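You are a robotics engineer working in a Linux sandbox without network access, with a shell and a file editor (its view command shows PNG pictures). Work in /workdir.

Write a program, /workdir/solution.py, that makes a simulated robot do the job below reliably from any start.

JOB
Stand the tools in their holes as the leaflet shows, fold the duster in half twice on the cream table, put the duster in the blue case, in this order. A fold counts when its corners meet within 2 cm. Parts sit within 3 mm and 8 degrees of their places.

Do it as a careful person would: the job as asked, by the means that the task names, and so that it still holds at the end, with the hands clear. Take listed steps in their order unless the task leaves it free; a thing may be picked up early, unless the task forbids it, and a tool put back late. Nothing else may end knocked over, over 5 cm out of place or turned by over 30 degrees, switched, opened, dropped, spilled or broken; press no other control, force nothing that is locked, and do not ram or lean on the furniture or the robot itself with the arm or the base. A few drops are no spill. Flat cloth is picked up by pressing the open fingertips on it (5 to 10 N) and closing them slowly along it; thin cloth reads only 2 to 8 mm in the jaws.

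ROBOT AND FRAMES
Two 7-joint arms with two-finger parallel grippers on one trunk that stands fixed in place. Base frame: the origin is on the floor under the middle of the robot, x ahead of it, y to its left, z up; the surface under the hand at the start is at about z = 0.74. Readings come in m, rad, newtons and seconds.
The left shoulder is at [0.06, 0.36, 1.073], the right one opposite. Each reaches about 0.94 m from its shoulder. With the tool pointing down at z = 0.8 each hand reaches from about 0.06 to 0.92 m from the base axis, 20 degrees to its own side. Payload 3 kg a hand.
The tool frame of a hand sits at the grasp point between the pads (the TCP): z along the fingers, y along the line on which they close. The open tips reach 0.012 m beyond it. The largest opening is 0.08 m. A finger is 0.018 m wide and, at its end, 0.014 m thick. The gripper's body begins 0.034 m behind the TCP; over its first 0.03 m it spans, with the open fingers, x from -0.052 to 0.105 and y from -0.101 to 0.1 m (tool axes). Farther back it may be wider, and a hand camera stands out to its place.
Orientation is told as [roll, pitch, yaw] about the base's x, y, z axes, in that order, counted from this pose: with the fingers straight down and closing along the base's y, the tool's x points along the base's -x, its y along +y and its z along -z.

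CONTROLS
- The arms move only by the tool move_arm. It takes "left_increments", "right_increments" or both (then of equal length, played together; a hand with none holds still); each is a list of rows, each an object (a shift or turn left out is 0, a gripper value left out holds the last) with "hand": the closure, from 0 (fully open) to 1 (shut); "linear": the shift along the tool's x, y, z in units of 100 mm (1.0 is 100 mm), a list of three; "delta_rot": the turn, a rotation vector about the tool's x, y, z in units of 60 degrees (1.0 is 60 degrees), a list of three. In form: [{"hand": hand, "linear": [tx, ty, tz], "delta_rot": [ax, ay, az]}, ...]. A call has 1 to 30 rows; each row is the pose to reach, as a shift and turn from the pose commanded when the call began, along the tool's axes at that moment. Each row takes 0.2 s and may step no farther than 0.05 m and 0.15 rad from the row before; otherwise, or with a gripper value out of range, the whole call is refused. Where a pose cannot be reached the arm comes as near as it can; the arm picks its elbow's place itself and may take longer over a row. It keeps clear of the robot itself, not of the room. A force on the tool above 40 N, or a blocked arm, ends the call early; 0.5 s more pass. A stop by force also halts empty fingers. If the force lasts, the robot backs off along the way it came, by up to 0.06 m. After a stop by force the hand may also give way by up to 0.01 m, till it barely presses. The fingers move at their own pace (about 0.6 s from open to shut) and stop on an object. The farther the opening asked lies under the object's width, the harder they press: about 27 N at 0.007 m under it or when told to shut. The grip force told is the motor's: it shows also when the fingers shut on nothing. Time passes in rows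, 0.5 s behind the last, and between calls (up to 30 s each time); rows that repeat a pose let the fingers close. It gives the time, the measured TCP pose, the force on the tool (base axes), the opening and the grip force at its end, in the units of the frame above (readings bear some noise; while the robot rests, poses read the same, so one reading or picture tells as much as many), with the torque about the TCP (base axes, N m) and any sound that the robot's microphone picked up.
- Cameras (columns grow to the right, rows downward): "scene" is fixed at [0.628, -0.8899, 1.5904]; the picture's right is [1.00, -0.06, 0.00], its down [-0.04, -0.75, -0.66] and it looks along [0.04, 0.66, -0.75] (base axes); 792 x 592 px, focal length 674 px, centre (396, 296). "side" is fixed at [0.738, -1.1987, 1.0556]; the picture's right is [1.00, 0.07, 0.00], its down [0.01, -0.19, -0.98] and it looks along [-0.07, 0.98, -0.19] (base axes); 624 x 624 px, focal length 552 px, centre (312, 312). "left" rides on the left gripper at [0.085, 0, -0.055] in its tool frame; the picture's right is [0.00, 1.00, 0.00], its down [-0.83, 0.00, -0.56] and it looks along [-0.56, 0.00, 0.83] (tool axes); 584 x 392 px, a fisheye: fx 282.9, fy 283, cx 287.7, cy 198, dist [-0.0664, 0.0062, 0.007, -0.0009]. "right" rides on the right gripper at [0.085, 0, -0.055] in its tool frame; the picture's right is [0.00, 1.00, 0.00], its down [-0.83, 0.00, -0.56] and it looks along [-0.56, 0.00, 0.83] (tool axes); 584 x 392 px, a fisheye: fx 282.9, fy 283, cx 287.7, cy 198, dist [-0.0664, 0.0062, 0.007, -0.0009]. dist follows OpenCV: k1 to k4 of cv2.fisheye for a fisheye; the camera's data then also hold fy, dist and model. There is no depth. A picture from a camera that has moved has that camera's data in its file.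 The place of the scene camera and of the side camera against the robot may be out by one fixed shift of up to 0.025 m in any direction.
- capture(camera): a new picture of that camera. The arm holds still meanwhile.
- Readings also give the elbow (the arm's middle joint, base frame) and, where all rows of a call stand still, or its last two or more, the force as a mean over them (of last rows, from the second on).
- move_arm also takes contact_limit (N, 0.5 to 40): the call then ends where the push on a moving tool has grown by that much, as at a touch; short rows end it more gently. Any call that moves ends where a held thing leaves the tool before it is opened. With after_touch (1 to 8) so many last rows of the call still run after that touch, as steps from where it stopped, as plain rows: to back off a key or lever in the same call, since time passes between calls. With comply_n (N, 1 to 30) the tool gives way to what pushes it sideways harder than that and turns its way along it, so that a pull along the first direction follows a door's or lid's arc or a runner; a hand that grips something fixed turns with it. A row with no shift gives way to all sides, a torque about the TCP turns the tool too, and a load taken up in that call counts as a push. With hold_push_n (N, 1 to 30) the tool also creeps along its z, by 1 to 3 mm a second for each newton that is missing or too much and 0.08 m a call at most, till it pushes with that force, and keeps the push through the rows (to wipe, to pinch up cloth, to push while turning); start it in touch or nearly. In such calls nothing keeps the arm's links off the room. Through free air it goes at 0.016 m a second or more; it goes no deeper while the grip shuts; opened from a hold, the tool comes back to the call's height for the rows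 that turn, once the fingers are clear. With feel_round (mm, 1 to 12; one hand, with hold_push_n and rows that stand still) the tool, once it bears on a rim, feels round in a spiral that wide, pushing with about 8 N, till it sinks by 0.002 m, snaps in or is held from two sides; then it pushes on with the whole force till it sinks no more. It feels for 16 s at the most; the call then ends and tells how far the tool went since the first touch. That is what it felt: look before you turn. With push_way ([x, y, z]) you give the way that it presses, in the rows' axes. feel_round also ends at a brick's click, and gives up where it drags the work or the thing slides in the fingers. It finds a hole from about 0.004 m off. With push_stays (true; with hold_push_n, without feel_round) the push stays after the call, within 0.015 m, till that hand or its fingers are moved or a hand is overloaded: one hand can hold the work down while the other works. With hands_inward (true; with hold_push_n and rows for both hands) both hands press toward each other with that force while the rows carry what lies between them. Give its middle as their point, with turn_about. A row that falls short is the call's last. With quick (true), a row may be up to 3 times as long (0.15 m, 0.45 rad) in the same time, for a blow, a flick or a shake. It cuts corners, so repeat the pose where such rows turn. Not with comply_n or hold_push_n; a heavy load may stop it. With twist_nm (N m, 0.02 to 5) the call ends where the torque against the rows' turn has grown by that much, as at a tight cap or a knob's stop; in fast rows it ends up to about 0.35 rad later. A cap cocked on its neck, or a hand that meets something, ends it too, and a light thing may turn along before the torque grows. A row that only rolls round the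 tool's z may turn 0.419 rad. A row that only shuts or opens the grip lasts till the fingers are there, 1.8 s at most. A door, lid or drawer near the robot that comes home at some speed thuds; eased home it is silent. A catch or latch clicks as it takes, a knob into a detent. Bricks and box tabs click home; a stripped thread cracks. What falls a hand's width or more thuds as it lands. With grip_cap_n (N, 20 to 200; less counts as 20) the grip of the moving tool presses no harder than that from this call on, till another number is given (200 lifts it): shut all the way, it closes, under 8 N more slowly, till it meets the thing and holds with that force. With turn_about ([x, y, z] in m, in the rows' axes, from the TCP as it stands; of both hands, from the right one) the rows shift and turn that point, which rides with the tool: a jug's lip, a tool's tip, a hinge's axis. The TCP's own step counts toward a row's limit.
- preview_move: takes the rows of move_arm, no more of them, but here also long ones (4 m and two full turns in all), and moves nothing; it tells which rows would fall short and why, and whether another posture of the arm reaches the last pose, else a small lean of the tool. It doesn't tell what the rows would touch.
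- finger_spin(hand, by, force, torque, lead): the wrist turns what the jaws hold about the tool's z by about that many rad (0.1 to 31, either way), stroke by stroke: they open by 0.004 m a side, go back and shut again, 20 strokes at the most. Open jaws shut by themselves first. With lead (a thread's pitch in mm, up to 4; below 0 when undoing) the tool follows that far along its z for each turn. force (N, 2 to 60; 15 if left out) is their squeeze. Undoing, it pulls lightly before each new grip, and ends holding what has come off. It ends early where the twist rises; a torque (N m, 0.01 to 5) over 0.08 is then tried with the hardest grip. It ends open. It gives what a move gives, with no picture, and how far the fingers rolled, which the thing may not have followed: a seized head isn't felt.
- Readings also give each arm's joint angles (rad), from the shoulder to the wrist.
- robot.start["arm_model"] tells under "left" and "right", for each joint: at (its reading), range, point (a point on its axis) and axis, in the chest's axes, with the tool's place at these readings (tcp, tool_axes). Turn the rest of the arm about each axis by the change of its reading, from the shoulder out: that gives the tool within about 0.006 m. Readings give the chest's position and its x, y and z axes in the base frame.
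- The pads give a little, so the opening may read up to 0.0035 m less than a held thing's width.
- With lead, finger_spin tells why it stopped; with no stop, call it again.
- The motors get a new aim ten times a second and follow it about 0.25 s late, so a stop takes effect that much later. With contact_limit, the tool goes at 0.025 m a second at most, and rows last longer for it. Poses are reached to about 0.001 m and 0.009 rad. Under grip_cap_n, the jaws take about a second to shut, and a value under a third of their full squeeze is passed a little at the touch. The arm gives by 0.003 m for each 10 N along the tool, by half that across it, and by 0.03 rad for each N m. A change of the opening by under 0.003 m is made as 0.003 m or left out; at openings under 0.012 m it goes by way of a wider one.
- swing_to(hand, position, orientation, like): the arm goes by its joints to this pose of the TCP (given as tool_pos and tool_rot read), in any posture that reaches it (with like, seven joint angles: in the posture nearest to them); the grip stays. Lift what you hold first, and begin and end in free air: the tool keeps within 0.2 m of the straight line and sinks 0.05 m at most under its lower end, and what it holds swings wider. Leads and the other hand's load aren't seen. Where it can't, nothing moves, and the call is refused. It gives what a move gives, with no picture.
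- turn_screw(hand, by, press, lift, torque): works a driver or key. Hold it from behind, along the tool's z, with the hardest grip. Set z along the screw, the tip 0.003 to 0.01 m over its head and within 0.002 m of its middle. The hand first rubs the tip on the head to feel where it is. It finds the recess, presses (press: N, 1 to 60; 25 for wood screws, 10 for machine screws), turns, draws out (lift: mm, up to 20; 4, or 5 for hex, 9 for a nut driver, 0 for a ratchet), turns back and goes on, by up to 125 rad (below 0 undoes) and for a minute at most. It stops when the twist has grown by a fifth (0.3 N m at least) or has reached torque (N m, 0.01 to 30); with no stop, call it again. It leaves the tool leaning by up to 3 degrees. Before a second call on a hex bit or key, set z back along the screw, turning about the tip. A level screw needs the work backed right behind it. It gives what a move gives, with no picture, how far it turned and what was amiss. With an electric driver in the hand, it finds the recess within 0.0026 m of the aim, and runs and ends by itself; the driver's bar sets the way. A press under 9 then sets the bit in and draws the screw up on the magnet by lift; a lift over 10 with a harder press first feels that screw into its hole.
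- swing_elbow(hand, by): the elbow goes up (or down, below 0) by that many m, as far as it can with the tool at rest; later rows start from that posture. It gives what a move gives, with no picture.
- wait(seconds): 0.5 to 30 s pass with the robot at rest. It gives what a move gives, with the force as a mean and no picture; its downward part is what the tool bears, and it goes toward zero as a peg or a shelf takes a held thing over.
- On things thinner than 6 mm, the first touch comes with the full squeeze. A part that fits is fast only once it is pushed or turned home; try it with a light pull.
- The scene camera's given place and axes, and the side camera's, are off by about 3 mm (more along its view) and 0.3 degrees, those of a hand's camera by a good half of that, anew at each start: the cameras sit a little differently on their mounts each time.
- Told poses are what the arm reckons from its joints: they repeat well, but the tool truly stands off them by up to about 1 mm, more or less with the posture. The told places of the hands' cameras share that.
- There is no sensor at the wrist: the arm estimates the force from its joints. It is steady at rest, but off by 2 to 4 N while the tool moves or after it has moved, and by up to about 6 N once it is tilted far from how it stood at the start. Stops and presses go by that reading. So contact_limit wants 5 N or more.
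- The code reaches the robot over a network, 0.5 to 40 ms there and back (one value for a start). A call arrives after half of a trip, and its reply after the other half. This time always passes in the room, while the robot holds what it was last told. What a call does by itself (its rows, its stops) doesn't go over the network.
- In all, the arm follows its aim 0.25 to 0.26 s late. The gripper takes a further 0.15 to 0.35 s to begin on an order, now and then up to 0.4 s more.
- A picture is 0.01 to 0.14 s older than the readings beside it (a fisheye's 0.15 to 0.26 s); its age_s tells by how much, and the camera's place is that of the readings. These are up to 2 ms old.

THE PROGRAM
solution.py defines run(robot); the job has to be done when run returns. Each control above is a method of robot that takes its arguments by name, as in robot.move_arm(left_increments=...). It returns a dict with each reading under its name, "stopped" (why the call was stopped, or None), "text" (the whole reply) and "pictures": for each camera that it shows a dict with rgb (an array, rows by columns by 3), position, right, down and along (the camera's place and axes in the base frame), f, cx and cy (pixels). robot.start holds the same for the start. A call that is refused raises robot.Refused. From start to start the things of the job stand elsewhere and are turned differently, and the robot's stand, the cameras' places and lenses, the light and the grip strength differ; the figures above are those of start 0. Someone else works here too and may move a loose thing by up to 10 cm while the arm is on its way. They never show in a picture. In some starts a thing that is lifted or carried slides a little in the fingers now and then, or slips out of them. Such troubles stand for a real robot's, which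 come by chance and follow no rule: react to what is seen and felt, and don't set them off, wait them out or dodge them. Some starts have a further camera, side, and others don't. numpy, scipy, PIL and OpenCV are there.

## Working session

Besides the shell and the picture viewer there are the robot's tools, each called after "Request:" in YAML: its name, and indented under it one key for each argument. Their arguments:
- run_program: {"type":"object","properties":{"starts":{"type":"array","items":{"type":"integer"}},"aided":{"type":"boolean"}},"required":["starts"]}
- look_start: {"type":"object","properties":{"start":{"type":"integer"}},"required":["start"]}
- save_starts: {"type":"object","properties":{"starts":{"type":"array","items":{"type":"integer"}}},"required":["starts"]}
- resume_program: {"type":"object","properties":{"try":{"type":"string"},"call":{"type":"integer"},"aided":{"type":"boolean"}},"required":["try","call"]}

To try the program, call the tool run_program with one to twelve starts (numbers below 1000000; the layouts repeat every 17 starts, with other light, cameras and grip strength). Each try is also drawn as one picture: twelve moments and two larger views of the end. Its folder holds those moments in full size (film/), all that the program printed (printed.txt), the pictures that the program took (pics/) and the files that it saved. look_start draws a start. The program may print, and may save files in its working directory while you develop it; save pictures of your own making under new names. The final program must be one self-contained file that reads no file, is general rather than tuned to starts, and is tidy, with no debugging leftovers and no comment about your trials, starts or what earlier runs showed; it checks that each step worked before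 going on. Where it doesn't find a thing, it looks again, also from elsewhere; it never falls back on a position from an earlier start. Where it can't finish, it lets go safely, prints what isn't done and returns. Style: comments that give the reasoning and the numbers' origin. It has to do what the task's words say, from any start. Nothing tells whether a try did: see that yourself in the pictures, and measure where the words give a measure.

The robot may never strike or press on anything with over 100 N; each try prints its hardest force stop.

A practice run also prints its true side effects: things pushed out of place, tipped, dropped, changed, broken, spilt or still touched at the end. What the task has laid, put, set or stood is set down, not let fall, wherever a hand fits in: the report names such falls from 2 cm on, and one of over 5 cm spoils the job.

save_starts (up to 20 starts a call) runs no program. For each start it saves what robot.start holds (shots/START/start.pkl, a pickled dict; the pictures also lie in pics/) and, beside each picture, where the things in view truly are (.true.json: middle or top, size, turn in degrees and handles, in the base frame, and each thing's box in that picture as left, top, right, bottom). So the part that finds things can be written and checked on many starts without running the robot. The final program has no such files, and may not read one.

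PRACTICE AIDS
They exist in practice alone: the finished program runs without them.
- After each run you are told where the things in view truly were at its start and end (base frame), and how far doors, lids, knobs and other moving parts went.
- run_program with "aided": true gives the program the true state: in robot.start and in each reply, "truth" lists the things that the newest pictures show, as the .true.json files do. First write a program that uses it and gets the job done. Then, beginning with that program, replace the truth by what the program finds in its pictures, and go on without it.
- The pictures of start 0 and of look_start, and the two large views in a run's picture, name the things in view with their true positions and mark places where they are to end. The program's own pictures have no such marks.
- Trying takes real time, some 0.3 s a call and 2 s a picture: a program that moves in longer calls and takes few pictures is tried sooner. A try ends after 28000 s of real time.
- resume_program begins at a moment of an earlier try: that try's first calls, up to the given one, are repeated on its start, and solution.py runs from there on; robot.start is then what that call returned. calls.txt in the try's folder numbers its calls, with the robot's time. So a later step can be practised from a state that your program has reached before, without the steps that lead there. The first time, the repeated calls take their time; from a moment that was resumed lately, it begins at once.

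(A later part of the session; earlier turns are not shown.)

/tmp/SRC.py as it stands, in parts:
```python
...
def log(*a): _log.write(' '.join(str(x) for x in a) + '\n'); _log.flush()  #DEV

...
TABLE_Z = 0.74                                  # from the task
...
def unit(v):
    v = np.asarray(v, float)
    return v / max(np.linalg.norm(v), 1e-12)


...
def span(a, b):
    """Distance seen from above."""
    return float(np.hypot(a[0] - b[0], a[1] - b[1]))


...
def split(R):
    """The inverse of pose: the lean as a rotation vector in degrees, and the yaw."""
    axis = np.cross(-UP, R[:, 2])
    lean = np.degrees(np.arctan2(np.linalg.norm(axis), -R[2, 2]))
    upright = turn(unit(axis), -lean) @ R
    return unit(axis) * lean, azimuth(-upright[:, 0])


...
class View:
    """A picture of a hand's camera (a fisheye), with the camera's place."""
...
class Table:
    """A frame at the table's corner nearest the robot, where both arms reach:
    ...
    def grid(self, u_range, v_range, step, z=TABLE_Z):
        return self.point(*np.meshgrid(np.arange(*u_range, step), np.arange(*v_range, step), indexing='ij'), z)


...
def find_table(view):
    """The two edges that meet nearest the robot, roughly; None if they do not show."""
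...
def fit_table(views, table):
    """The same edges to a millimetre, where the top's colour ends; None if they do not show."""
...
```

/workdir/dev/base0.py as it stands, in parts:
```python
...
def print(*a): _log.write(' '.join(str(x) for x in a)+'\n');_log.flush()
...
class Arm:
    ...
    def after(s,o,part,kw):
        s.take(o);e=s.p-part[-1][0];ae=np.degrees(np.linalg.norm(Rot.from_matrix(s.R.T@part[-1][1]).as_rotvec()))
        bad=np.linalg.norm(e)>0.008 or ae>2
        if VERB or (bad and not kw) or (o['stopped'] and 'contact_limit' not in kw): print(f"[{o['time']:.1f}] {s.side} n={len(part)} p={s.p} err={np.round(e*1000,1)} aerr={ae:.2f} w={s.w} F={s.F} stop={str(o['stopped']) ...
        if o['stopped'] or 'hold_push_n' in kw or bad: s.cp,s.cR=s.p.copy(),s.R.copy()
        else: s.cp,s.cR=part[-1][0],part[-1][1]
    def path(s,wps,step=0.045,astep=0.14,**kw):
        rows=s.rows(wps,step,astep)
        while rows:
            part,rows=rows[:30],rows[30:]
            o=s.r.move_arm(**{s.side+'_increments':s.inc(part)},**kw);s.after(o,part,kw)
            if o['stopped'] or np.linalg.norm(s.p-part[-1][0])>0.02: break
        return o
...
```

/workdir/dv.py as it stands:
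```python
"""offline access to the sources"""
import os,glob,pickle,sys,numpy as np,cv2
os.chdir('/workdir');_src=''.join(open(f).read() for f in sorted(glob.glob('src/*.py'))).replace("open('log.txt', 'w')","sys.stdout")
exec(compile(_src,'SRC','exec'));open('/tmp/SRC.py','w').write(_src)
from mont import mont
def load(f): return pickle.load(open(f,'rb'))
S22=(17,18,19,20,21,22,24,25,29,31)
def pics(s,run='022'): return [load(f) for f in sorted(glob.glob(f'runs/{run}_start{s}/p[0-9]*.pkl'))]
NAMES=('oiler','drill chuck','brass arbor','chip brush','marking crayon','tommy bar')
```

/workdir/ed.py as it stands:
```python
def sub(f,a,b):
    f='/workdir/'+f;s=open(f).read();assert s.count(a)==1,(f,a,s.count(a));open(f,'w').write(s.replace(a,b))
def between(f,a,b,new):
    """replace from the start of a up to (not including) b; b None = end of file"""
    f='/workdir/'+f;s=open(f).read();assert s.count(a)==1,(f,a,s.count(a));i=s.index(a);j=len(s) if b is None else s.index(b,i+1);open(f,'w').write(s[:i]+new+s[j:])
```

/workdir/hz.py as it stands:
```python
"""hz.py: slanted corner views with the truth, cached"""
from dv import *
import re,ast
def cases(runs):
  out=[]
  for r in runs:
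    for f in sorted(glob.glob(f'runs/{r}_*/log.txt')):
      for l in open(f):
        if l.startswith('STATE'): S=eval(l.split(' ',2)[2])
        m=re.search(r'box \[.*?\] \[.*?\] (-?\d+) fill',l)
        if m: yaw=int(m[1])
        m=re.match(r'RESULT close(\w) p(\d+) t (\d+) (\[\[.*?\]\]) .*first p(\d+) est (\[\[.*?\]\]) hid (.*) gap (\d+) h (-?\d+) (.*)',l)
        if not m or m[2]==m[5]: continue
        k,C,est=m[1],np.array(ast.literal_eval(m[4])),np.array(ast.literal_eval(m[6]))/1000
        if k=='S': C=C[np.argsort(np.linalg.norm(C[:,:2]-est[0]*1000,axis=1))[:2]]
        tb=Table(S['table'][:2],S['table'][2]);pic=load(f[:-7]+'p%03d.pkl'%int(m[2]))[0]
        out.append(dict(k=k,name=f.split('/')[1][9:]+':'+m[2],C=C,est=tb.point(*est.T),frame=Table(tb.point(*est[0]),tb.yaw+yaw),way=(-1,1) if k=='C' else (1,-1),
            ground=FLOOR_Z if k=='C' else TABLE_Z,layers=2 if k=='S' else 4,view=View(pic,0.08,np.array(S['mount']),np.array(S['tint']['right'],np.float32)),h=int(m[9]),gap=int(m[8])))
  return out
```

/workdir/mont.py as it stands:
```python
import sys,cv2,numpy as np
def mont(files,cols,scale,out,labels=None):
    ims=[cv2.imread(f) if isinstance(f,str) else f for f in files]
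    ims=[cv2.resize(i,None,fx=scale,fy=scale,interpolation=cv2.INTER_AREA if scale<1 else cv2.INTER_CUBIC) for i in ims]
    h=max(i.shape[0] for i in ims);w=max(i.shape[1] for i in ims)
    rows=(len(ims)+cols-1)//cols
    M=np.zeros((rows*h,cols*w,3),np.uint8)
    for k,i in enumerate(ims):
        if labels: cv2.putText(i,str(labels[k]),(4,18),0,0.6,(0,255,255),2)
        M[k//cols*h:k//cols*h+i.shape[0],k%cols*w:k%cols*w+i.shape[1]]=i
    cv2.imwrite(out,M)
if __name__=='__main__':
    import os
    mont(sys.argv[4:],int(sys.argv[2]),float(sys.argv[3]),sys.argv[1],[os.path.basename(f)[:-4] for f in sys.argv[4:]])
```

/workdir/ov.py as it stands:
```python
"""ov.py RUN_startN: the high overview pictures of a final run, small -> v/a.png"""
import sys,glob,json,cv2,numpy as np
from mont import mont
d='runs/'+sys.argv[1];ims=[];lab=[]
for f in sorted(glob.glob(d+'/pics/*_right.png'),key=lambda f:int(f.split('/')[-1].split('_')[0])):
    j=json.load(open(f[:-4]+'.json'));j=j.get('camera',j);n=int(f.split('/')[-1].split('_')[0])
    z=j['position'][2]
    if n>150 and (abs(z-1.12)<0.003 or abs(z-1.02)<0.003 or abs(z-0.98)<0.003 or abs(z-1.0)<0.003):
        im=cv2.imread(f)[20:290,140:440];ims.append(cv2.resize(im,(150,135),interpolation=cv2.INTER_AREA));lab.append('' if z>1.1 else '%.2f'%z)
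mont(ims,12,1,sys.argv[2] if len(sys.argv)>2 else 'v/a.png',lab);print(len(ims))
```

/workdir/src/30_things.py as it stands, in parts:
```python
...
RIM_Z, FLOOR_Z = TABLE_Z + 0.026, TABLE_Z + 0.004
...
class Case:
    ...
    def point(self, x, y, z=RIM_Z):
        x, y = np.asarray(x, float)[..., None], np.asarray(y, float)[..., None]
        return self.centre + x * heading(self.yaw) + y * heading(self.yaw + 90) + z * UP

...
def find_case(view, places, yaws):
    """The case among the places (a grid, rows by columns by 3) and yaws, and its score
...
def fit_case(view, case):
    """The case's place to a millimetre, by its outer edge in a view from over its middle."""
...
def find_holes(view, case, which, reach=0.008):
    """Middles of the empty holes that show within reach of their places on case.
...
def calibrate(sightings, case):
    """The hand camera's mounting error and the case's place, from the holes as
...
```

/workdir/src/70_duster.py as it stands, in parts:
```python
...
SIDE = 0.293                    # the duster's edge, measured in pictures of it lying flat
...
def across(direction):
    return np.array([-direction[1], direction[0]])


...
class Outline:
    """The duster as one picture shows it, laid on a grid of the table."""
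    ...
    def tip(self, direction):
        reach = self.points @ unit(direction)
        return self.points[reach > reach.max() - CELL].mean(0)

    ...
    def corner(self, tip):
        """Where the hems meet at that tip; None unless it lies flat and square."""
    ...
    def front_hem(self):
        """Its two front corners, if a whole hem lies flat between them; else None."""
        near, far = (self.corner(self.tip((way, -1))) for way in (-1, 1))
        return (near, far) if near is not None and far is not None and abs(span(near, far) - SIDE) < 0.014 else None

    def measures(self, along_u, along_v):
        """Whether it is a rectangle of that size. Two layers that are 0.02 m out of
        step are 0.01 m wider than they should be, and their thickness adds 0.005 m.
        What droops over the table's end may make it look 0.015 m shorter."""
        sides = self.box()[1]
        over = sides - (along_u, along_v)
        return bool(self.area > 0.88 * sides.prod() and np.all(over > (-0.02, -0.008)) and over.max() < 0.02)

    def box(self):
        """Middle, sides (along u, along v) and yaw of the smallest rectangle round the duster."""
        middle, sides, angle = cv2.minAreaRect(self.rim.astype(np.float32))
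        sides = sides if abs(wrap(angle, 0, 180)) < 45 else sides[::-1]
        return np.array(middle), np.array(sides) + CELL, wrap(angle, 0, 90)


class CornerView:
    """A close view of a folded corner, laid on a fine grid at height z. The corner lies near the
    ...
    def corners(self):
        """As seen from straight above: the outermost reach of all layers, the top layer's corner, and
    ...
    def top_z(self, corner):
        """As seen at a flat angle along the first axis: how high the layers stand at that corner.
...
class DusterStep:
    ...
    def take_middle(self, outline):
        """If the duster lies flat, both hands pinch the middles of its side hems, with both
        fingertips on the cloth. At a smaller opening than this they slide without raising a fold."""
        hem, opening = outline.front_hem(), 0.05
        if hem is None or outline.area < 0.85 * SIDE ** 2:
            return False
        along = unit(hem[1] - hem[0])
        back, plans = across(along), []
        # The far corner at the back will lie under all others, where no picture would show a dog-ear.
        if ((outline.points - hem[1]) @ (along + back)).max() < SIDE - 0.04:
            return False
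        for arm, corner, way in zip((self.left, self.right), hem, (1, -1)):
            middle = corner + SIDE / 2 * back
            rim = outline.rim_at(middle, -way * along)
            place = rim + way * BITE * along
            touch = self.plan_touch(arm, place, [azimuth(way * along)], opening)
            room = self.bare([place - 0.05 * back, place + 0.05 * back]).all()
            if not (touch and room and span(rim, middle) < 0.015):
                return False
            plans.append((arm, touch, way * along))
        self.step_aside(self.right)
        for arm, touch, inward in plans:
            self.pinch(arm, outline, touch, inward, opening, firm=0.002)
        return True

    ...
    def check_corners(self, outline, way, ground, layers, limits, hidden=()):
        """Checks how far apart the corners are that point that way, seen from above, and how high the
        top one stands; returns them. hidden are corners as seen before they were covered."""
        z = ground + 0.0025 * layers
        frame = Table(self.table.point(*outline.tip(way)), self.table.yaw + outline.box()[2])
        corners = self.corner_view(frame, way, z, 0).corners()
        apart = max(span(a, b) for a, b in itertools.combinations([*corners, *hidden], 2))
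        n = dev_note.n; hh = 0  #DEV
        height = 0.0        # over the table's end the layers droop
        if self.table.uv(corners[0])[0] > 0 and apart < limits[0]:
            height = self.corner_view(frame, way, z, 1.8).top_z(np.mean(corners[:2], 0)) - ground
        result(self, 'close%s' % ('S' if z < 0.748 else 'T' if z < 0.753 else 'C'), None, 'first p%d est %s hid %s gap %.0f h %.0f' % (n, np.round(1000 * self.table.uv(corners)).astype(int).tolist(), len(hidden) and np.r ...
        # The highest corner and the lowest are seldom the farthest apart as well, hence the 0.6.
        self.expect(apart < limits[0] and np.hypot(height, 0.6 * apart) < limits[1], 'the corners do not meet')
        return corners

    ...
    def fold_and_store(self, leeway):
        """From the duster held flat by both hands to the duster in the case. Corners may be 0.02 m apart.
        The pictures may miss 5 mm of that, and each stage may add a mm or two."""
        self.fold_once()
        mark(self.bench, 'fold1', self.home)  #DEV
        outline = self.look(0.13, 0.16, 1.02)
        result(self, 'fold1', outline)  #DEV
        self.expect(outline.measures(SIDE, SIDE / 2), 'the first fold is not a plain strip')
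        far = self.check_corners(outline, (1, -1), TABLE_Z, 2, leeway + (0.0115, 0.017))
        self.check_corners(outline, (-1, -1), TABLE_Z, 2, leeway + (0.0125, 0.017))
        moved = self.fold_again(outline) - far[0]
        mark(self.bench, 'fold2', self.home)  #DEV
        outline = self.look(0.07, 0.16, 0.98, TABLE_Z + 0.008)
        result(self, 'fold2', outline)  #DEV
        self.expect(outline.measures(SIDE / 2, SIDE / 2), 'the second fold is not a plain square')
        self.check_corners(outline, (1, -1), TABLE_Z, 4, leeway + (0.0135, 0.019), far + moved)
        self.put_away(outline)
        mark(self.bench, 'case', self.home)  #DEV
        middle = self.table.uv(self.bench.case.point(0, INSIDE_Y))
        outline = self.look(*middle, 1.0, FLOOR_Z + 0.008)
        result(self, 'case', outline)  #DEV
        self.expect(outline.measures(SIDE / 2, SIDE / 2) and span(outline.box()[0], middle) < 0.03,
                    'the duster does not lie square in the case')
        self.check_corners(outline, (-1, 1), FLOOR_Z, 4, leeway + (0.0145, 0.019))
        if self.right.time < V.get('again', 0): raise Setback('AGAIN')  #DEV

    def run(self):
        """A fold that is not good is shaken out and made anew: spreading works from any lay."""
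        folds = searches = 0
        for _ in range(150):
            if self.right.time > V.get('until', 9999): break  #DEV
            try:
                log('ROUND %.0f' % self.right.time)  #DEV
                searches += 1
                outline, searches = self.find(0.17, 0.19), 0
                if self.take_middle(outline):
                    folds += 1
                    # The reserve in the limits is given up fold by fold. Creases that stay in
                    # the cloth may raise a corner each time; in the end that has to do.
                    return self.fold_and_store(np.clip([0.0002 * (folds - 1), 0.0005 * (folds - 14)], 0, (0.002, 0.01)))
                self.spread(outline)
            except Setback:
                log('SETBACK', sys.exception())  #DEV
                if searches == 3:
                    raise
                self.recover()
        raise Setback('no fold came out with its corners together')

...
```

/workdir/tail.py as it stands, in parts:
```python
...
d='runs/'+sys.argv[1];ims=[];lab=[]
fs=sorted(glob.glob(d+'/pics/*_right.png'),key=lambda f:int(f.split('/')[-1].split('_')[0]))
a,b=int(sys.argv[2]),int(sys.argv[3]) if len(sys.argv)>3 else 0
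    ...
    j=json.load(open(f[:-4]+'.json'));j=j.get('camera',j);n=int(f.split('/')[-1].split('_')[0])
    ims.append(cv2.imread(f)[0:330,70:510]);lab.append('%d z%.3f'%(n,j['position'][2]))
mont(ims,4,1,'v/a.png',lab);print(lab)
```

```bash
cd /workdir; cat > fin.py <<'E'
"""offline state of a final run"""
from dv import *
import json
def picture(f):
    j=json.load(open(f[:-4]+'.json'));j['rgb']=cv2.imread(f)[...,::-1].copy();return j
class Fin:
    def __init__(s,name):
        s.d='runs/'+name;s.fs=sorted(glob.glob(s.d+'/pics/*_right.png'),key=lambda f:int(f.split('/')[-1].split('_')[0]))[1:]
        s.n=[int(f.split('/')[-1].split('_')[0]) for f in s.fs];s.z=[json.load(open(f[:-4]+'.json'))['position'][2] for f in s.fs]
        c=s.d+'/state.pkl'
        if not os.path.exists(c):
            v=View(picture(s.fs[0]));tint=v.tint;tb=fit_table([v],find_table(v))
            case,_=find_case(v,tb.grid((-0.1,0.8),(-0.1,0.7),0.004),np.arange(0,360,4))
            case,_=fit_case(View(picture(s.fs[1]),tint=tint),case)
            sg=[]
            for f in s.fs[2:5]:
                v=View(picture(f),tint=tint);sg.append((v,find_holes(v,case,list(range(6)))))
            mount,case=calibrate(sg,case)
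            tb=fit_table([View(picture(f),0.08,mount,tint) for f in s.fs[5:8]],tb) or tb
            pickle.dump((tint,mount,[*tb.corner[:2],tb.yaw]),open(c,'wb'))
        s.tint,s.mount,t=load(c);s.table=Table(t[:2],t[2])
    def view(s,k): return View(picture(s.fs[k]),0.08,s.mount,s.tint)
    def folds(s):
        """indices of the looks after a first fold"""
        return [k for k in range(40,len(s.z)) if abs(s.z[k]-1.02)<0.003 and abs(s.z[k-1]-1.12)<0.004 or (abs(s.z[k]-1.02)<0.003 and k+1<len(s.z) and abs(s.z[k+1]-0.88)<0.003 and s.n[k]>250)]
    def gate(s,k,way,ground,layers,hz):
        o=Outline(s.view(k),s.table,hz);z=ground+0.0025*layers
        fr=Table(s.table.point(*o.tip(way)),s.table.yaw+o.box()[2])
        a=CornerView(s.view(k+1),fr,way,z);cs=a.corners();apart=max(span(a,b) for a,b in itertools.combinations(cs,2))
        b=CornerView(s.view(k+2),fr,way,z)
        return apart,b.top_z(np.mean(cs[:2],0))-ground,cs,a,b
END={196:[[0.465, -0.061, 0.757], [0.457, -0.067, 0.745], [0.458, -0.064, 0.751], [0.458, -0.06, 0.756]],
197:[[0.539, -0.3, 0.761], [0.543, -0.306, 0.745], [0.541, -0.304, 0.748], [0.54, -0.305, 0.749]],
198:[[0.475, 0.026, 0.746], [0.476, 0.029, 0.751], [0.479, 0.024, 0.759], [0.476, 0.023, 0.745]],
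199:[[0.452, -0.254, 0.755], [0.447, -0.257, 0.745], [0.447, -0.253, 0.753], [0.443, -0.255, 0.756]],
200:[[0.507, -0.234, 0.751], [0.5, -0.235, 0.755], [0.505, -0.236, 0.746], [0.502, -0.242, 0.746]],
201:[[0.595, -0.065, 0.745], [0.598, -0.066, 0.746], [0.595, -0.065, 0.749], [0.601, -0.068, 0.754]],
202:[[0.368, -0.223, 0.746], [0.365, -0.219, 0.747], [0.366, -0.219, 0.753], [0.369, -0.224, 0.745]],
203:[[0.531, -0.206, 0.766], [0.535, -0.199, 0.748], [0.534, -0.2, 0.746], [0.536, -0.198, 0.745]],
204:[[0.526, -0.332, 0.746], [0.524, -0.325, 0.75], [0.525, -0.326, 0.758], [0.528, -0.331, 0.745]],
205:[[0.655, -0.175, 0.745], [0.656, -0.176, 0.749], [0.653, -0.179, 0.752], [0.655, -0.172, 0.745]],
206:[[0.475, -0.29, 0.751], [0.475, -0.282, 0.755], [0.479, -0.286, 0.764], [0.475, -0.29, 0.745]],
207:[[0.372, -0.214, 0.745], [0.372, -0.207, 0.759], [0.375, -0.204, 0.76], [0.397, -0.212, 0.747]]}
E
cat > /tmp/a.py <<'E'
from fin import *
from multiprocessing import Pool
def one(name):
    F=Fin(name);s=int(name[9:])
    kC=[k for k,z in enumerate(F.z) if abs(z-1.0)<0.003][-1];kT=[k for k,z in enumerate(F.z[:kC]) if abs(z-0.98)<0.003][-1]
    T=F.gate(kT,(1,-1),TABLE_Z,4,TABLE_Z+0.008);C=F.gate(kC,(-1,1),FLOOR_Z,4,FLOOR_Z+0.008)
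    t=''
    if s in END:
        c=np.array(END[s])*1000;t='true top %.0f 3D %.1f xy %.1f'%(c[:,2].max()-744,np.linalg.norm(c[:,None]-c,axis=2).max(),np.linalg.norm(c[:,None,:2]-c[:,:2],axis=2).max())
    return '%s folds %d T %.1f %.1f  C %.1f %.1f  %s'%(name,len(F.folds()),T[0]*1e3,T[1]*1e3,C[0]*1e3,C[1]*1e3,t)
names=[os.path.basename(d) for d in sorted(glob.glob('runs/08[01]_*'))]
for n in names:
    try: print(one(n))
    except Exception as e: print(n,repr(e))
E
time python - < /tmp/a.py
```

```text
mount [ 0.8 -0.1 -0.4] [ 0.01  0.02 -0.02] rms 0.19 [6, 6, 6]
080_start184 folds 1 T 9.2 5.9  C 9.5 4.4  
mount [ 1.7  0.3 -1. ] [-0.01  0.06  0.02] rms 0.34 [6, 5, 6]
080_start185 folds 1 T 6.5 19.6  C 7.4 16.1  
mount [ 2.1 -0.1 -1.7] [0.05 0.01 0.  ] rms 0.32 [6, 6, 6]
080_start186 folds 7 T 13.1 13.9  C 14.1 12.6  
mount [-1.1  1.3 -1.5] [-0.06 -0.04 -0.01] rms 0.14 [6, 6, 5]
080_start187 folds 4 T 4.3 15.7  C 5.7 12.7  
mount [ 0.6  0.6 -3.2] [-0.03  0.04  0.01] rms 0.32 [6, 6, 6]
080_start188 folds 4 T 8.6 16.0  C 6.2 14.7  
mount [0.6 0.8 1. ] [ 0.06 -0.02 -0.  ] rms 0.38 [6, 6, 6]
080_start189 folds 3 T 7.2 8.9  C 8.1 7.2  
mount [ 0.8  0.2 -2.4] [0.02 0.05 0.01] rms 0.13 [6, 5, 6]
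080_start190 folds 11 T 8.5 10.7  C 6.7 10.0  
mount [-0.8  1.9 -2.7] [-0.05 -0.06 -0.01] rms 0.28 [5, 6, 6]
080_start191 folds 1 T 5.3 13.2  C 4.9 13.2  
mount [ 2.4 -0.8 -0.2] [-0.02  0.09  0.02] rms 0.14 [5, 6, 6]
080_start192 folds 11 T 4.5 18.1  C 6.4 16.7  
mount [ 2.1  1.  -1.2] [ 0.03  0.05 -0.01] rms 0.28 [6, 6, 6]
080_start193 folds 6 T 10.5 14.4  C 9.4 12.6  
mount [0.4 1.5 1. ] [-0.01 -0.03 -0.  ] rms 0.33 [6, 6, 6]
080_start194 folds 4 T 12.5 22.8  C 12.4 18.7  
mount [ 1.5 -0.4 -3.5] [-0.02  0.06 -0.08] rms 0.22 [6, 6, 4]
080_start195 folds 1 T 10.8 9.3  C 9.5 8.8  
mount [ 0.3 -1.2 -1.7] [0.01 0.02 0.01] rms 0.15 [5, 6, 6]
081_start196 folds 2 T 3.6 12.8  C 3.8 12.3  true top 13 3D 15.6 xy 10.0
mount [1.1 0.8 0.2] [ 0.03 -0.03 -0.01] rms 0.22 [6, 6, 5]
081_start197 folds 2 T 5.8 16.1  C 9.2 17.5  true top 17 3D 17.5 xy 7.2
mount [ 0.8  1.2 -0.3] [0.   0.02 0.  ] rms 0.12 [5, 6, 6]
081_start198 folds 3 T 6.8 15.6  C 5.7 14.2  true top 15 3D 14.4 xy 6.0
mount [ 0.1  1.8 -1.1] [-0.   -0.01  0.  ] rms 0.17 [6, 6, 6]
081_start199 folds 2 T 10.5 14.3  C 9.4 15.2  true top 12 3D 11.9 xy 9.1
mount [-0.9  1.3 -3.1] [ 0.06 -0.06 -0.01] rms 0.29 [6, 6, 6]
081_start200 folds 9 T 12.5 13.1  C 9.1 10.7  true top 11 3D 11.6 xy 9.4
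mount [-1.1 -0.9 -0.1] [ 0.06 -0.05 -0.01] rms 0.22 [6, 6, 6]
081_start201 folds 1 T 11.0 12.2  C 8.5 10.2  true top 10 3D 11.2 xy 6.7
mount [ 1.3  1.3 -0.3] [-0.04  0.07  0.02] rms 0.23 [6, 5, 6]
081_start202 folds 6 T 3.5 11.8  C 4.3 10.9  true top 9 3D 9.9 xy 6.4
mount [ 0.6  0.4 -2.7] [ 0.11 -0.    0.  ] rms 0.40 [6, 6, 6]
081_start203 folds 3 T 4.0 17.0  C 9.9 17.7  true top 22 3D 23.0 xy 9.4
mount [-0.9 -1.2 -1.2] [-0.03 -0.04 -0.01] rms 0.16 [6, 6, 5]
081_start204 folds 2 T 4.1 14.9  C 8.1 12.3  true top 14 3D 14.2 xy 7.3
mount [-2.3 -1.  -1.9] [0.01 0.01 0.  ] rms 0.21 [6, 6, 6]
081_start205 folds 1 T 6.0 5.9  C 3.9 6.1  true top 8 3D 10.1 xy 7.3
mount [ 0.7  0.9 -1.2] [0.03 0.01 0.01] rms 0.32 [6, 6, 6]
081_start206 folds 1 T 7.2 18.2  C 8.5 16.0  true top 20 3D 19.8 xy 8.0
mount [-0.4 -0.4  0. ] [-0.01  0.01  0.01] rms 0.25 [6, 5, 6]
081_start207 folds 6 T 1.0 14.2  C 4.6 17.6  true top 16 3D 28.2 xy 25.5
real	0m47.246s
user	0m45.126s
sys	0m0.689s
```

```bash
cd /workdir; cat > /tmp/a.py <<'E'
from fin import *
import hz,io,contextlib
rows=[]
for c in hz.cases(['077','078','079']):
    z=c['ground']+0.0025*c['layers'];b=CornerView(c['view'],c['frame'],c['way'],z);C=c['C'].astype(float)
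    try: h=[b.top_z(w*c['est'][1]+(1-w)*c['est'][0])-c['ground'] for w in (0.5,1)]
    except Setback: continue
    top=C[:,2].max()-(4 if c['k']=='C' else 0)
    rows.append((c['k'],c['name'],c['gap'],h[0]*1e3,h[1]*1e3,top,np.linalg.norm(C[:,None]-C,axis=2).max()))
for s in END:
    F=Fin('081_start%d'%s);kC=[k for k,z in enumerate(F.z) if abs(z-1.0)<0.003][-1]
    ap,h,cs,a,b=F.gate(kC,(-1,1),FLOOR_Z,4,FLOOR_Z+0.008);C=np.array(END[s])*1000
    rows.append(('C',str(s),ap*1e3,h*1e3,(b.top_z(cs[1])-FLOOR_Z)*1e3,C[:,2].max()-744,np.linalg.norm(C[:,None]-C,axis=2).max()))
pickle.dump(rows,open('/tmp/rows.pkl','wb'))
for k in 'STC':
    R=[r for r in rows if r[0]==k];A=np.array([r[2:] for r in R])
    print(k,len(R),'mean err',(A[:,1]-A[:,3]).mean().round(1),(A[:,1]-A[:,3]).std().round(1),'top err',(A[:,2]-A[:,3]).mean().round(1),(A[:,2]-A[:,3]).std().round(1))
    if k!='S': print('; '.join('%s g%.0f h%.0f/%.0f | top %.0f d %.0f'%r[1:] for r in sorted(R,key=lambda r:r[6])))
E
time python - < /tmp/a.py
```

```text
S 50 mean err 1.5 2.2 top err 2.6 2.4
T 28 mean err 1.7 2.0 top err 3.6 2.1
172:78 g9 h9/10 | top 6 d 8; 168:109 g6 h13/14 | top 11 d 8; 175:99 g8 h11/12 | top 9 d 9; 171:110 g13 h12/14 | top 8 d 9; 167:74 g8 h13/15 | top 10 d 9; 176:105 g12 h10/13 | top 6 d 10; 167:113 g4 h13/14 | top 10 d 10; 178:55 g9 h15/16 | top 13 d 12; 167:93 g10 h11/13 | top 8 d 12; 172:112 g6 h13/15 | top 12 d 12; 183:65 g13 h10/13 | top 11 d 13; 174:83 g5 h17/18 | top 13 d 13; 170:97 g15 h11/14 | top 13 d 13; 178:82 g14 h15/19 | top 12 d 13; 170:53 g9 h8/10 | top 11 d 14; 168:63 g13 h10/13 | top 6 d 14; 176:84 g14 h16/19 | top 14 d 14; 168:90 g8 h14/16 | top 12 d 15; 171:84 g6 h16/17 | top 15 d 15; 175:52 g12 h19/20 | top 17 d 16; 175:74 g9 h17/18 | top 16 d 16; 174:55 g7 h18/19 | top 16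 d 17; 172:51 g7 h19/20 | top 19 d 17; 176:56 g15 h19/22 | top 15 d 19; 183:99 g11 h19/20 | top 20 d 20; 174:103 g18 h14/17 | top 10 d 21; 173:50 g15 h18/21 | top 20 d 22; 173:103 g24 h7/8 | top 6 d 29
C 35 mean err 0.3 2.2 top err 1.9 2.3
176:109 g5 h7/9 | top 6 d 7; 171:114 g8 h13/15 | top 9 d 9; 167:78 g5 h12/13 | top 8 d 9; 168:113 g4 h13/14 | top 11 d 9; 167:97 g6 h12/14 | top 9 d 10; 202 g4 h11/12 | top 9 d 10; 205 g4 h6/7 | top 8 d 10; 172:82 g9 h6/8 | top 8 d 10; 168:67 g4 h12/13 | top 7 d 11; 175:103 g5 h12/13 | top 10 d 11; 174:59 g6 h14/15 | top 13 d 11; 168:94 g6 h14/15 | top 12 d 11; 201 g9 h10/13 | top 10 d 11; 178:86 g10 h13/16 | top 11 d 12; 200 g9 h11/13 | top 11 d 12; 199 g9 h15/17 | top 12 d 12; 183:69 g9 h7/10 | top 9 d 13; 178:59 g4 h13/14 | top 13 d 13; 172:116 g6 h14/15 | top 12 d 14; 204 g8 h12/14 | top 14 d 14; 174:87 g6 h16/17 | top 14 d 14; 198 g6 h14/15 | top 15 d 14; 175:78 g4 h15/16 | top 16 d 15; 196 g4 h12/13 | top 13 d 16; 172:55 g5 h18/20 | top 18 d 16; 176:88 g9 h17/19 | top 16 d 16; 167:117 g7 h18/19 | top 17 d 17; 175:56 g5 h20/21 | top 21 d 17; 197 g9 h18/19 | top 17 d 18; 171:88 g5 h18/18 | top 18 d 18; 170:57 g15 h7/11 | top 11 d 18; 183:103 g6 h16/16 | top 19 d 18; 206 g9 h16/18 | top 20 d 20; 203 g10 h18/20 | top 22 d 23; 207 g5 h18/18 | top 16 d 28
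real	0m9.446s
user	0m8.212s
sys	0m1.290s
```

```bash
cd /workdir; grep -n -B6 "RESULT fold1" runs/077_start167/log.txt | cut -c1-200 | head -30; ls runs | sed 's/_start.*//' | sort -u | tail -14 | tr '\n' ' '
```

```text
157-Q (0.1285, -0.04, 0.84, -50) [ 0.8  0.5  0.2  2.2  1.5  0.7 -1. ] [ 0.4  0.1 -0.3  2.6  0.1  0.4 -2.4] w 0.0025 0.0023
158-Q (0.1285, 0.205, 0.785, 0) [ 1.   0.5 -0.2  2.3  0.6  0.2 -0.6] [ 0.5  0.7 -0.2  1.9  0.2  0.6 -2.2] w 0.0025 0.0023
159-Q (0.1285, 0.22, 0.768, 0) [ 1.   0.6 -0.2  2.3  0.7  0.2 -0.7] [ 0.5  0.8 -0.2  1.8  0.3  0.6 -2.2] w 0.0025 0.0023
160-[794] swing left [0.5099 0.2842 1.1007] [ 0.173 -0.3   -0.005  2.318  0.     1.119 -1.143] None
161-STATE fold1 {'time': 795.2, 'table': [0.3328148834736007, -0.1317315717638039, -45.01357970303246], 'leaflet': [0.8191376400139487, -0.05829332376971014, -42.8643897031487], 'case': [0.75666040083
162-[800 p52] look area 0.50 [[279, 98, 1], [-9, 107, -13], [-20, 110, -5], [272, 92, 8]] w 0.0796 0.0800 elb 1.40 1.34
163:RESULT fold1 p52 t 800 [[-9, 107, -13], [-20, 110, -5], [279, 98, 1], [272, 92, 8]] box [128. 166.] [305. 157.] -1 fill 0.90  pairs [11. 14.]
--
181-Q (0.1285, -0.04, 0.84, -50) [ 0.8  0.5  0.2  2.2  1.5  0.7 -1.1] [-0.1  0.1  0.1  2.6 -0.   0.4 -2.3] w 0.0025 0.0023
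182-Q (0.1285, 0.205, 0.785, 0) [ 1.   0.5 -0.2  2.3  0.6  0.2 -0.6] [ 0.2  0.7  0.1  1.9 -0.1  0.6 -2. ] w 0.0023 0.0023
183-Q (0.1285, 0.22, 0.768, 0) [ 1.   0.6 -0.2  2.3  0.7  0.2 -0.6] [ 0.2  0.8  0.1  1.8 -0.1  0.6 -2. ] w 0.0023 0.0023
184-[924] swing left [0.5093 0.2857 1.1002] [ 0.162 -0.3    0.002  2.32  -0.002  1.121 -1.15 ] None
185-STATE fold1 {'time': 924.5, 'table': [0.3328148834736007, -0.1317315717638039, -45.01357970303246], 'leaflet': [0.8191376400139487, -0.05829332376971014, -42.8643897031487], 'case': [0.75666040083
186-[929 p58] look area 0.52 [[289, 110, 5], [2, 107, 2], [-12, 93, -9], [278, 98, 7]] w 0.0800 0.0800 elb 1.40 1.34
187:RESULT fold1 p58 t 929 [[-12, 93, -9], [2, 107, 2], [289, 110, 5], [278, 98, 7]] box [135. 164.] [310. 158.] 1 fill 0.92  pairs [16. 23.]
--
220-Q (0.1285, 0.09, 0.93, 0) [ 0.5  0.1  0.4  2.4 -0.1  0.5  0.2] [ 0.2  0.2  0.   2.3 -0.   0.7 -2.2] w 0.0025 0.0025
221-Q (0.1285, -0.04, 0.84, -50) [ 0.3  0.6  0.7  2.2  1.3  0.5 -1. ] [ 0.1  0.1 -0.   2.6  0.   0.4 -2.3] w 0.0025 0.0025
222-Q (0.1285, 0.205, 0.785, 0) [ 0.8  0.5 -0.1  2.3  0.3  0.2 -0.3] [ 0.3  0.7  0.   1.9 -0.   0.6 -2.1] w 0.0023 0.0025
223-Q (0.1285, 0.22, 0.768, 0) [ 0.8  0.5 -0.1  2.3  0.3  0.1 -0.4] [ 0.3  0.7  0.   1.8 -0.   0.6 -2. ] w 0.0023 0.0025
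224-STATE fold1 {'time': 1176.7, 'table': [0.3328148834736007, -0.1317315717638039, -45.01357970303246], 'leaflet': [0.8191376400139487, -0.05829332376971014, -42.8643897031487], 'case': [0.7566604008
225-[1181 p65] look area 0.51 [[277, 96, 12], [279, 96, 1], [-15, 91, -7], [-12, 93, 11]] w 0.0800 0.0800 elb 1.40 1.34
226:RESULT fold1 p65 t 1181 [[-15, 91, -7], [-12, 93, 11], [279, 96, 1], [277, 96, 12]] box [130. 161.] [304. 158.] 1 fill 0.91  pairs [11. 18.]
--
267-Q (0.1285, 0.09, 0.93, 0) [ 0.5  0.1  0.4  2.4 -0.1  0.5  0.2] [ 0.2  0.2  0.   2.3  0.   0.7 -2.2] w 0.0023 0.0025
268-Q (0.1285, -0.04, 0.84, -50) [ 0.3  0.6  0.7  2.2  1.3  0.5 -1. ] [ 0.1  0.1 -0.1  2.6  0.   0.4 -2.3] w 0.0025 0.0025
269-Q (0.1285, 0.205, 0.785, 0) [ 0.8  0.5 -0.1  2.3  0.3  0.1 -0.4] [ 0.3  0.7 -0.   1.9  0.   0.6 -2.1] w 0.0023 0.0025
270-Q (0.1285, 0.22, 0.768, 0) [ 0.8  0.5 -0.   2.3  0.3  0.1 -0.4] [ 0.3  0.8 -0.   1.8  0.   0.6 -2.1] w 0.0023 0.0025
271-STATE fold1 {'time': 1489.8, 'table': [0.3328148834736007, -0.1317315717638039, -45.01357970303246], 'leaflet': [0.8191376400139487, -0.05829332376971014, -42.8643897031487], 'case': [0.7566604008
272-[1494 p84] look area 0.52 [[-18, 92, -5], [279, 96, 7], [278, 94, 9], [-17, 96, -2]] w 0.0800 0.0800 elb 1.40 1.34
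068 069 070 071 072 073 074 075 076 077 078 079 080 081 
```

```bash
cd /workdir; cat > /tmp/a.py <<'E'
from fin import *
import re,ast
data=[]
for r in ('072','073','074','075','076','077'):
  for f in sorted(glob.glob(f'runs/{r}_*/log.txt')):
    prev=None;S=None
    for l in open(f):
        if l.startswith('STATE'): S=eval(l.split(' ',2)[2])
        m=re.match(r'\[\d+ p(\d+)\] look area ([\d.]+) (\[\[.*?\]\])',l)
        if m: prev,last=(last if 'last' in dir() else None),(int(m[1]),float(m[2]),np.array(ast.literal_eval(m[3])))
        m=re.match(r'RESULT fold1 p(\d+) t \d+ (\[\[.*?\]\])',l)
        if m and S and prev and prev[1]>0.8:
            tb=Table(S['table'][:2],S['table'][2]);pic=load(f[:-7]+'p%03d.pkl'%prev[0])[0]
            v=View(pic,0.08,np.array(S['mount']),np.array(S['tint']['right'],np.float32))
            k=np.argmax(prev[2][:,0]+prev[2][:,1]);after=last[2]
            j=np.argmax(prev[2][:,0]-prev[2][:,1])
            data.append(dict(name=f.split('/')[1].replace('start','')+':%d'%prev[0],f=f[:-7]+'p%03d.pkl'%prev[0],S=S,before=prev[2][k],front=prev[2][j],bottom=after[k],top=after[j],o=Outline(v,tb)))
F=Fin('081_start207');k=F.n.index(1099)
data.append(dict(name='081_207',before=np.zeros(3),front=np.zeros(3),bottom=np.array([0,25,0]),top=np.zeros(3),o=Outline(F.view(k),F.table)))
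out=[]
for d in data:
    o=d['o'];hem=o.front_hem()
    if hem is None: continue
    along=unit(hem[1]-hem[0]);back=across(along);P=np.c_[(o.points-hem[1])@along,(o.points-hem[1])@back]
    out.append(dict(name=d['name'],P=P.astype(np.float32),before=d['before'],front=d['front'],off=d['bottom']-d['top']))
pickle.dump(out,open('/tmp/ears.pkl','wb'));print(len(data),len(out))
E
time python - < /tmp/a.py
cat > /tmp/b.py <<'E'
import pickle,numpy as np
D=pickle.load(open('/tmp/ears.pkl','rb'));rows=[]
for d in D:
    P=d['P'];m1=0.293-P.sum(1).max()
    rear=P[(P[:,0]>-0.07)&(P[:,0]<-0.03)][:,1].max();side=P[(P[:,1]>rear-0.07)&(P[:,1]<rear-0.03)][:,0].max()
    m2=rear+side-P.sum(1).max()
    rows.append((round(m1*1e3),round(m2*1e3),d['name'],d['off'].tolist(),round(float(np.hypot(*d['off'][:2]))),int(d['before'][2])))
print('m1 m2 name off |off| z')
for r in sorted(rows,key=lambda r:-r[1])[:25]: print(r)
print('bad');
for r in sorted(rows,key=lambda r:-r[4])[:16]: print(r)
print(np.percentile([r[0] for r in rows],[10,50,75,90,95]),np.percentile([r[1] for r in rows],[10,50,75,90,95]))
E
python /tmp/b.py
```

```text
160 160
m1 m2 name off |off| z
(51, 50, '077_170:62', [17, 1, -2], 17, 1)
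(74, 42, '077_168:39', [-21, 17, 4], 27, 13)
(36, 25, '076_166:40', [14, 7, -1], 16, 23)
(28, 23, '072_123:65', [-7, 8, -14], 11, 9)
(29, 22, '077_176:69', [-9, 0, -2], 9, 1)
(16, 19, '077_168:53', [-2, 3, -3], 4, 1)
(21, 19, '077_172:102', [-2, 2, -1], 3, 15)
(34, 18, '076_164:87', [2, -6, -13], 6, 5)
(26, 18, '077_170:65', [-19, -9, -5], 21, 9)
(19, 18, '081_207', [0.0, 25.0, 0.0], 25, 0)
(17, 17, '077_173:82', [-1, 5, -5], 5, 14)
(23, 16, '076_163:89', [-4, 6, -4], 7, 1)
(20, 16, '076_166:115', [-5, 1, -10], 5, 11)
(20, 16, '077_167:64', [2, 0, -11], 2, 9)
(19, 16, '077_173:65', [-20, -15, -2], 25, 17)
(62, 15, '072_132:39', [-15, 3, -3], 15, 17)
(29, 15, '076_166:131', [0, 0, -1], 0, 16)
(19, 15, '077_167:83', [1, 2, -2], 2, 1)
(11, 14, '076_156:95', [13, -6, -17], 14, 17)
(27, 14, '076_156:169', [-5, 2, -3], 5, 18)
(11, 14, '076_157:96', [2, 2, -10], 3, 16)
(8, 14, '076_158:84', [7, 31, -3], 32, 17)
(16, 14, '076_158:151', [-3, 17, 0], 17, 7)
(14, 14, '076_159:130', [-5, 10, -3], 11, 1)
(13, 14, '076_164:48', [5, 0, -1], 5, 19)
bad
(13, 4, '077_173:88', [29, 47, 2], 55, 21)
(-1, -2, '076_155:81', [-13, -42, -7], 44, 13)
(5, -2, '076_155:112', [37, 17, 6], 41, 5)
(37, 4, '076_156:100', [4, 32, 3], 32, 22)
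(8, 14, '076_158:84', [7, 31, -3], 32, 17)
(74, 42, '077_168:39', [-21, 17, 4], 27, 13)
(0, 7, '077_175:86', [23, 15, 0], 27, 6)
(10, 13, '077_176:65', [-7, -26, 6], 27, 1)
(19, 16, '077_173:65', [-20, -15, -2], 25, 17)
(19, 18, '081_207', [0.0, 25.0, 0.0], 25, 0)
(6, 12, '076_161:138', [22, 7, -6], 23, 17)
(6, 4, '077_172:95', [23, 4, 0], 23, 14)
(26, 18, '077_170:65', [-19, -9, -5], 21, 9)
(4, 7, '076_158:144', [17, -2, -18], 17, 6)
(16, 14, '076_158:151', [-3, 17, 0], 17, 7)
(14, 8, '076_161:102', [-9, -14, -4], 17, 18)
[ 3.9  11.5  18.   27.1  33.05] [ 0.  7. 12. 15. 18.]
real	0m14.775s
user	0m12.458s
sys	0m2.220s
```

```bash
cd /workdir; python - <<'E'
from ed import *
f='src/70_duster.py'
sub(f,'''        # The far corner at the back will lie under all others, where no picture would show a dog-ear.
        if ((outline.points - hem[1]) @ (along + back)).max() < SIDE - 0.04:
            return False
''','''        if outline.dog_eared(hem[1], along):
            return False
''')
sub(f,'''    def measures(self, along_u, along_v):''','''    def dog_eared(self, far, along):
        """Whether the corner behind the far front corner is turned over. It is to lie under all
        others, where no picture would show that. Blur and rucks take up to 13 mm off a plain corner."""
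        a, b = ((self.points - far) @ np.c_[along, across(along)]).T
        rear = b[abs(a + 0.05) < 0.02].max()
        side = a[abs(b - rear + 0.05) < 0.02].max()
        return rear + side - (a + b).max() > 0.013

    def measures(self, along_u, along_v):''')
sub(f,'''top_z(np.mean(corners[:2], 0)) - ground''','''top_z(corners[1]) - ground''')
sub(f,'''leeway + (0.0115, 0.017)''','''leeway + (0.0115, 0.018)''')
sub(f,'''leeway + (0.0125, 0.017)''','''leeway + (0.0125, 0.018)''')
sub(f,'''leeway + (0.0135, 0.019)''','''leeway + (0.0135, 0.020)''')
sub(f,'''leeway + (0.0145, 0.019)''','''leeway + (0.0145, 0.0185)''')
sub(f,'''0.0005 * (folds - 14)''','''0.0005 * (folds - 20)''')
E
grep -v -E '^[0-9]+ [0-9.]+ s [a-z_]+$' runs/081_start200/calls.txt | head -30; grep -v -E '^[0-9]+ [0-9.]+ s [a-z_]+$' runs/081_start203/calls.txt | head; python ov.py 081_start200
```

```text
84
```

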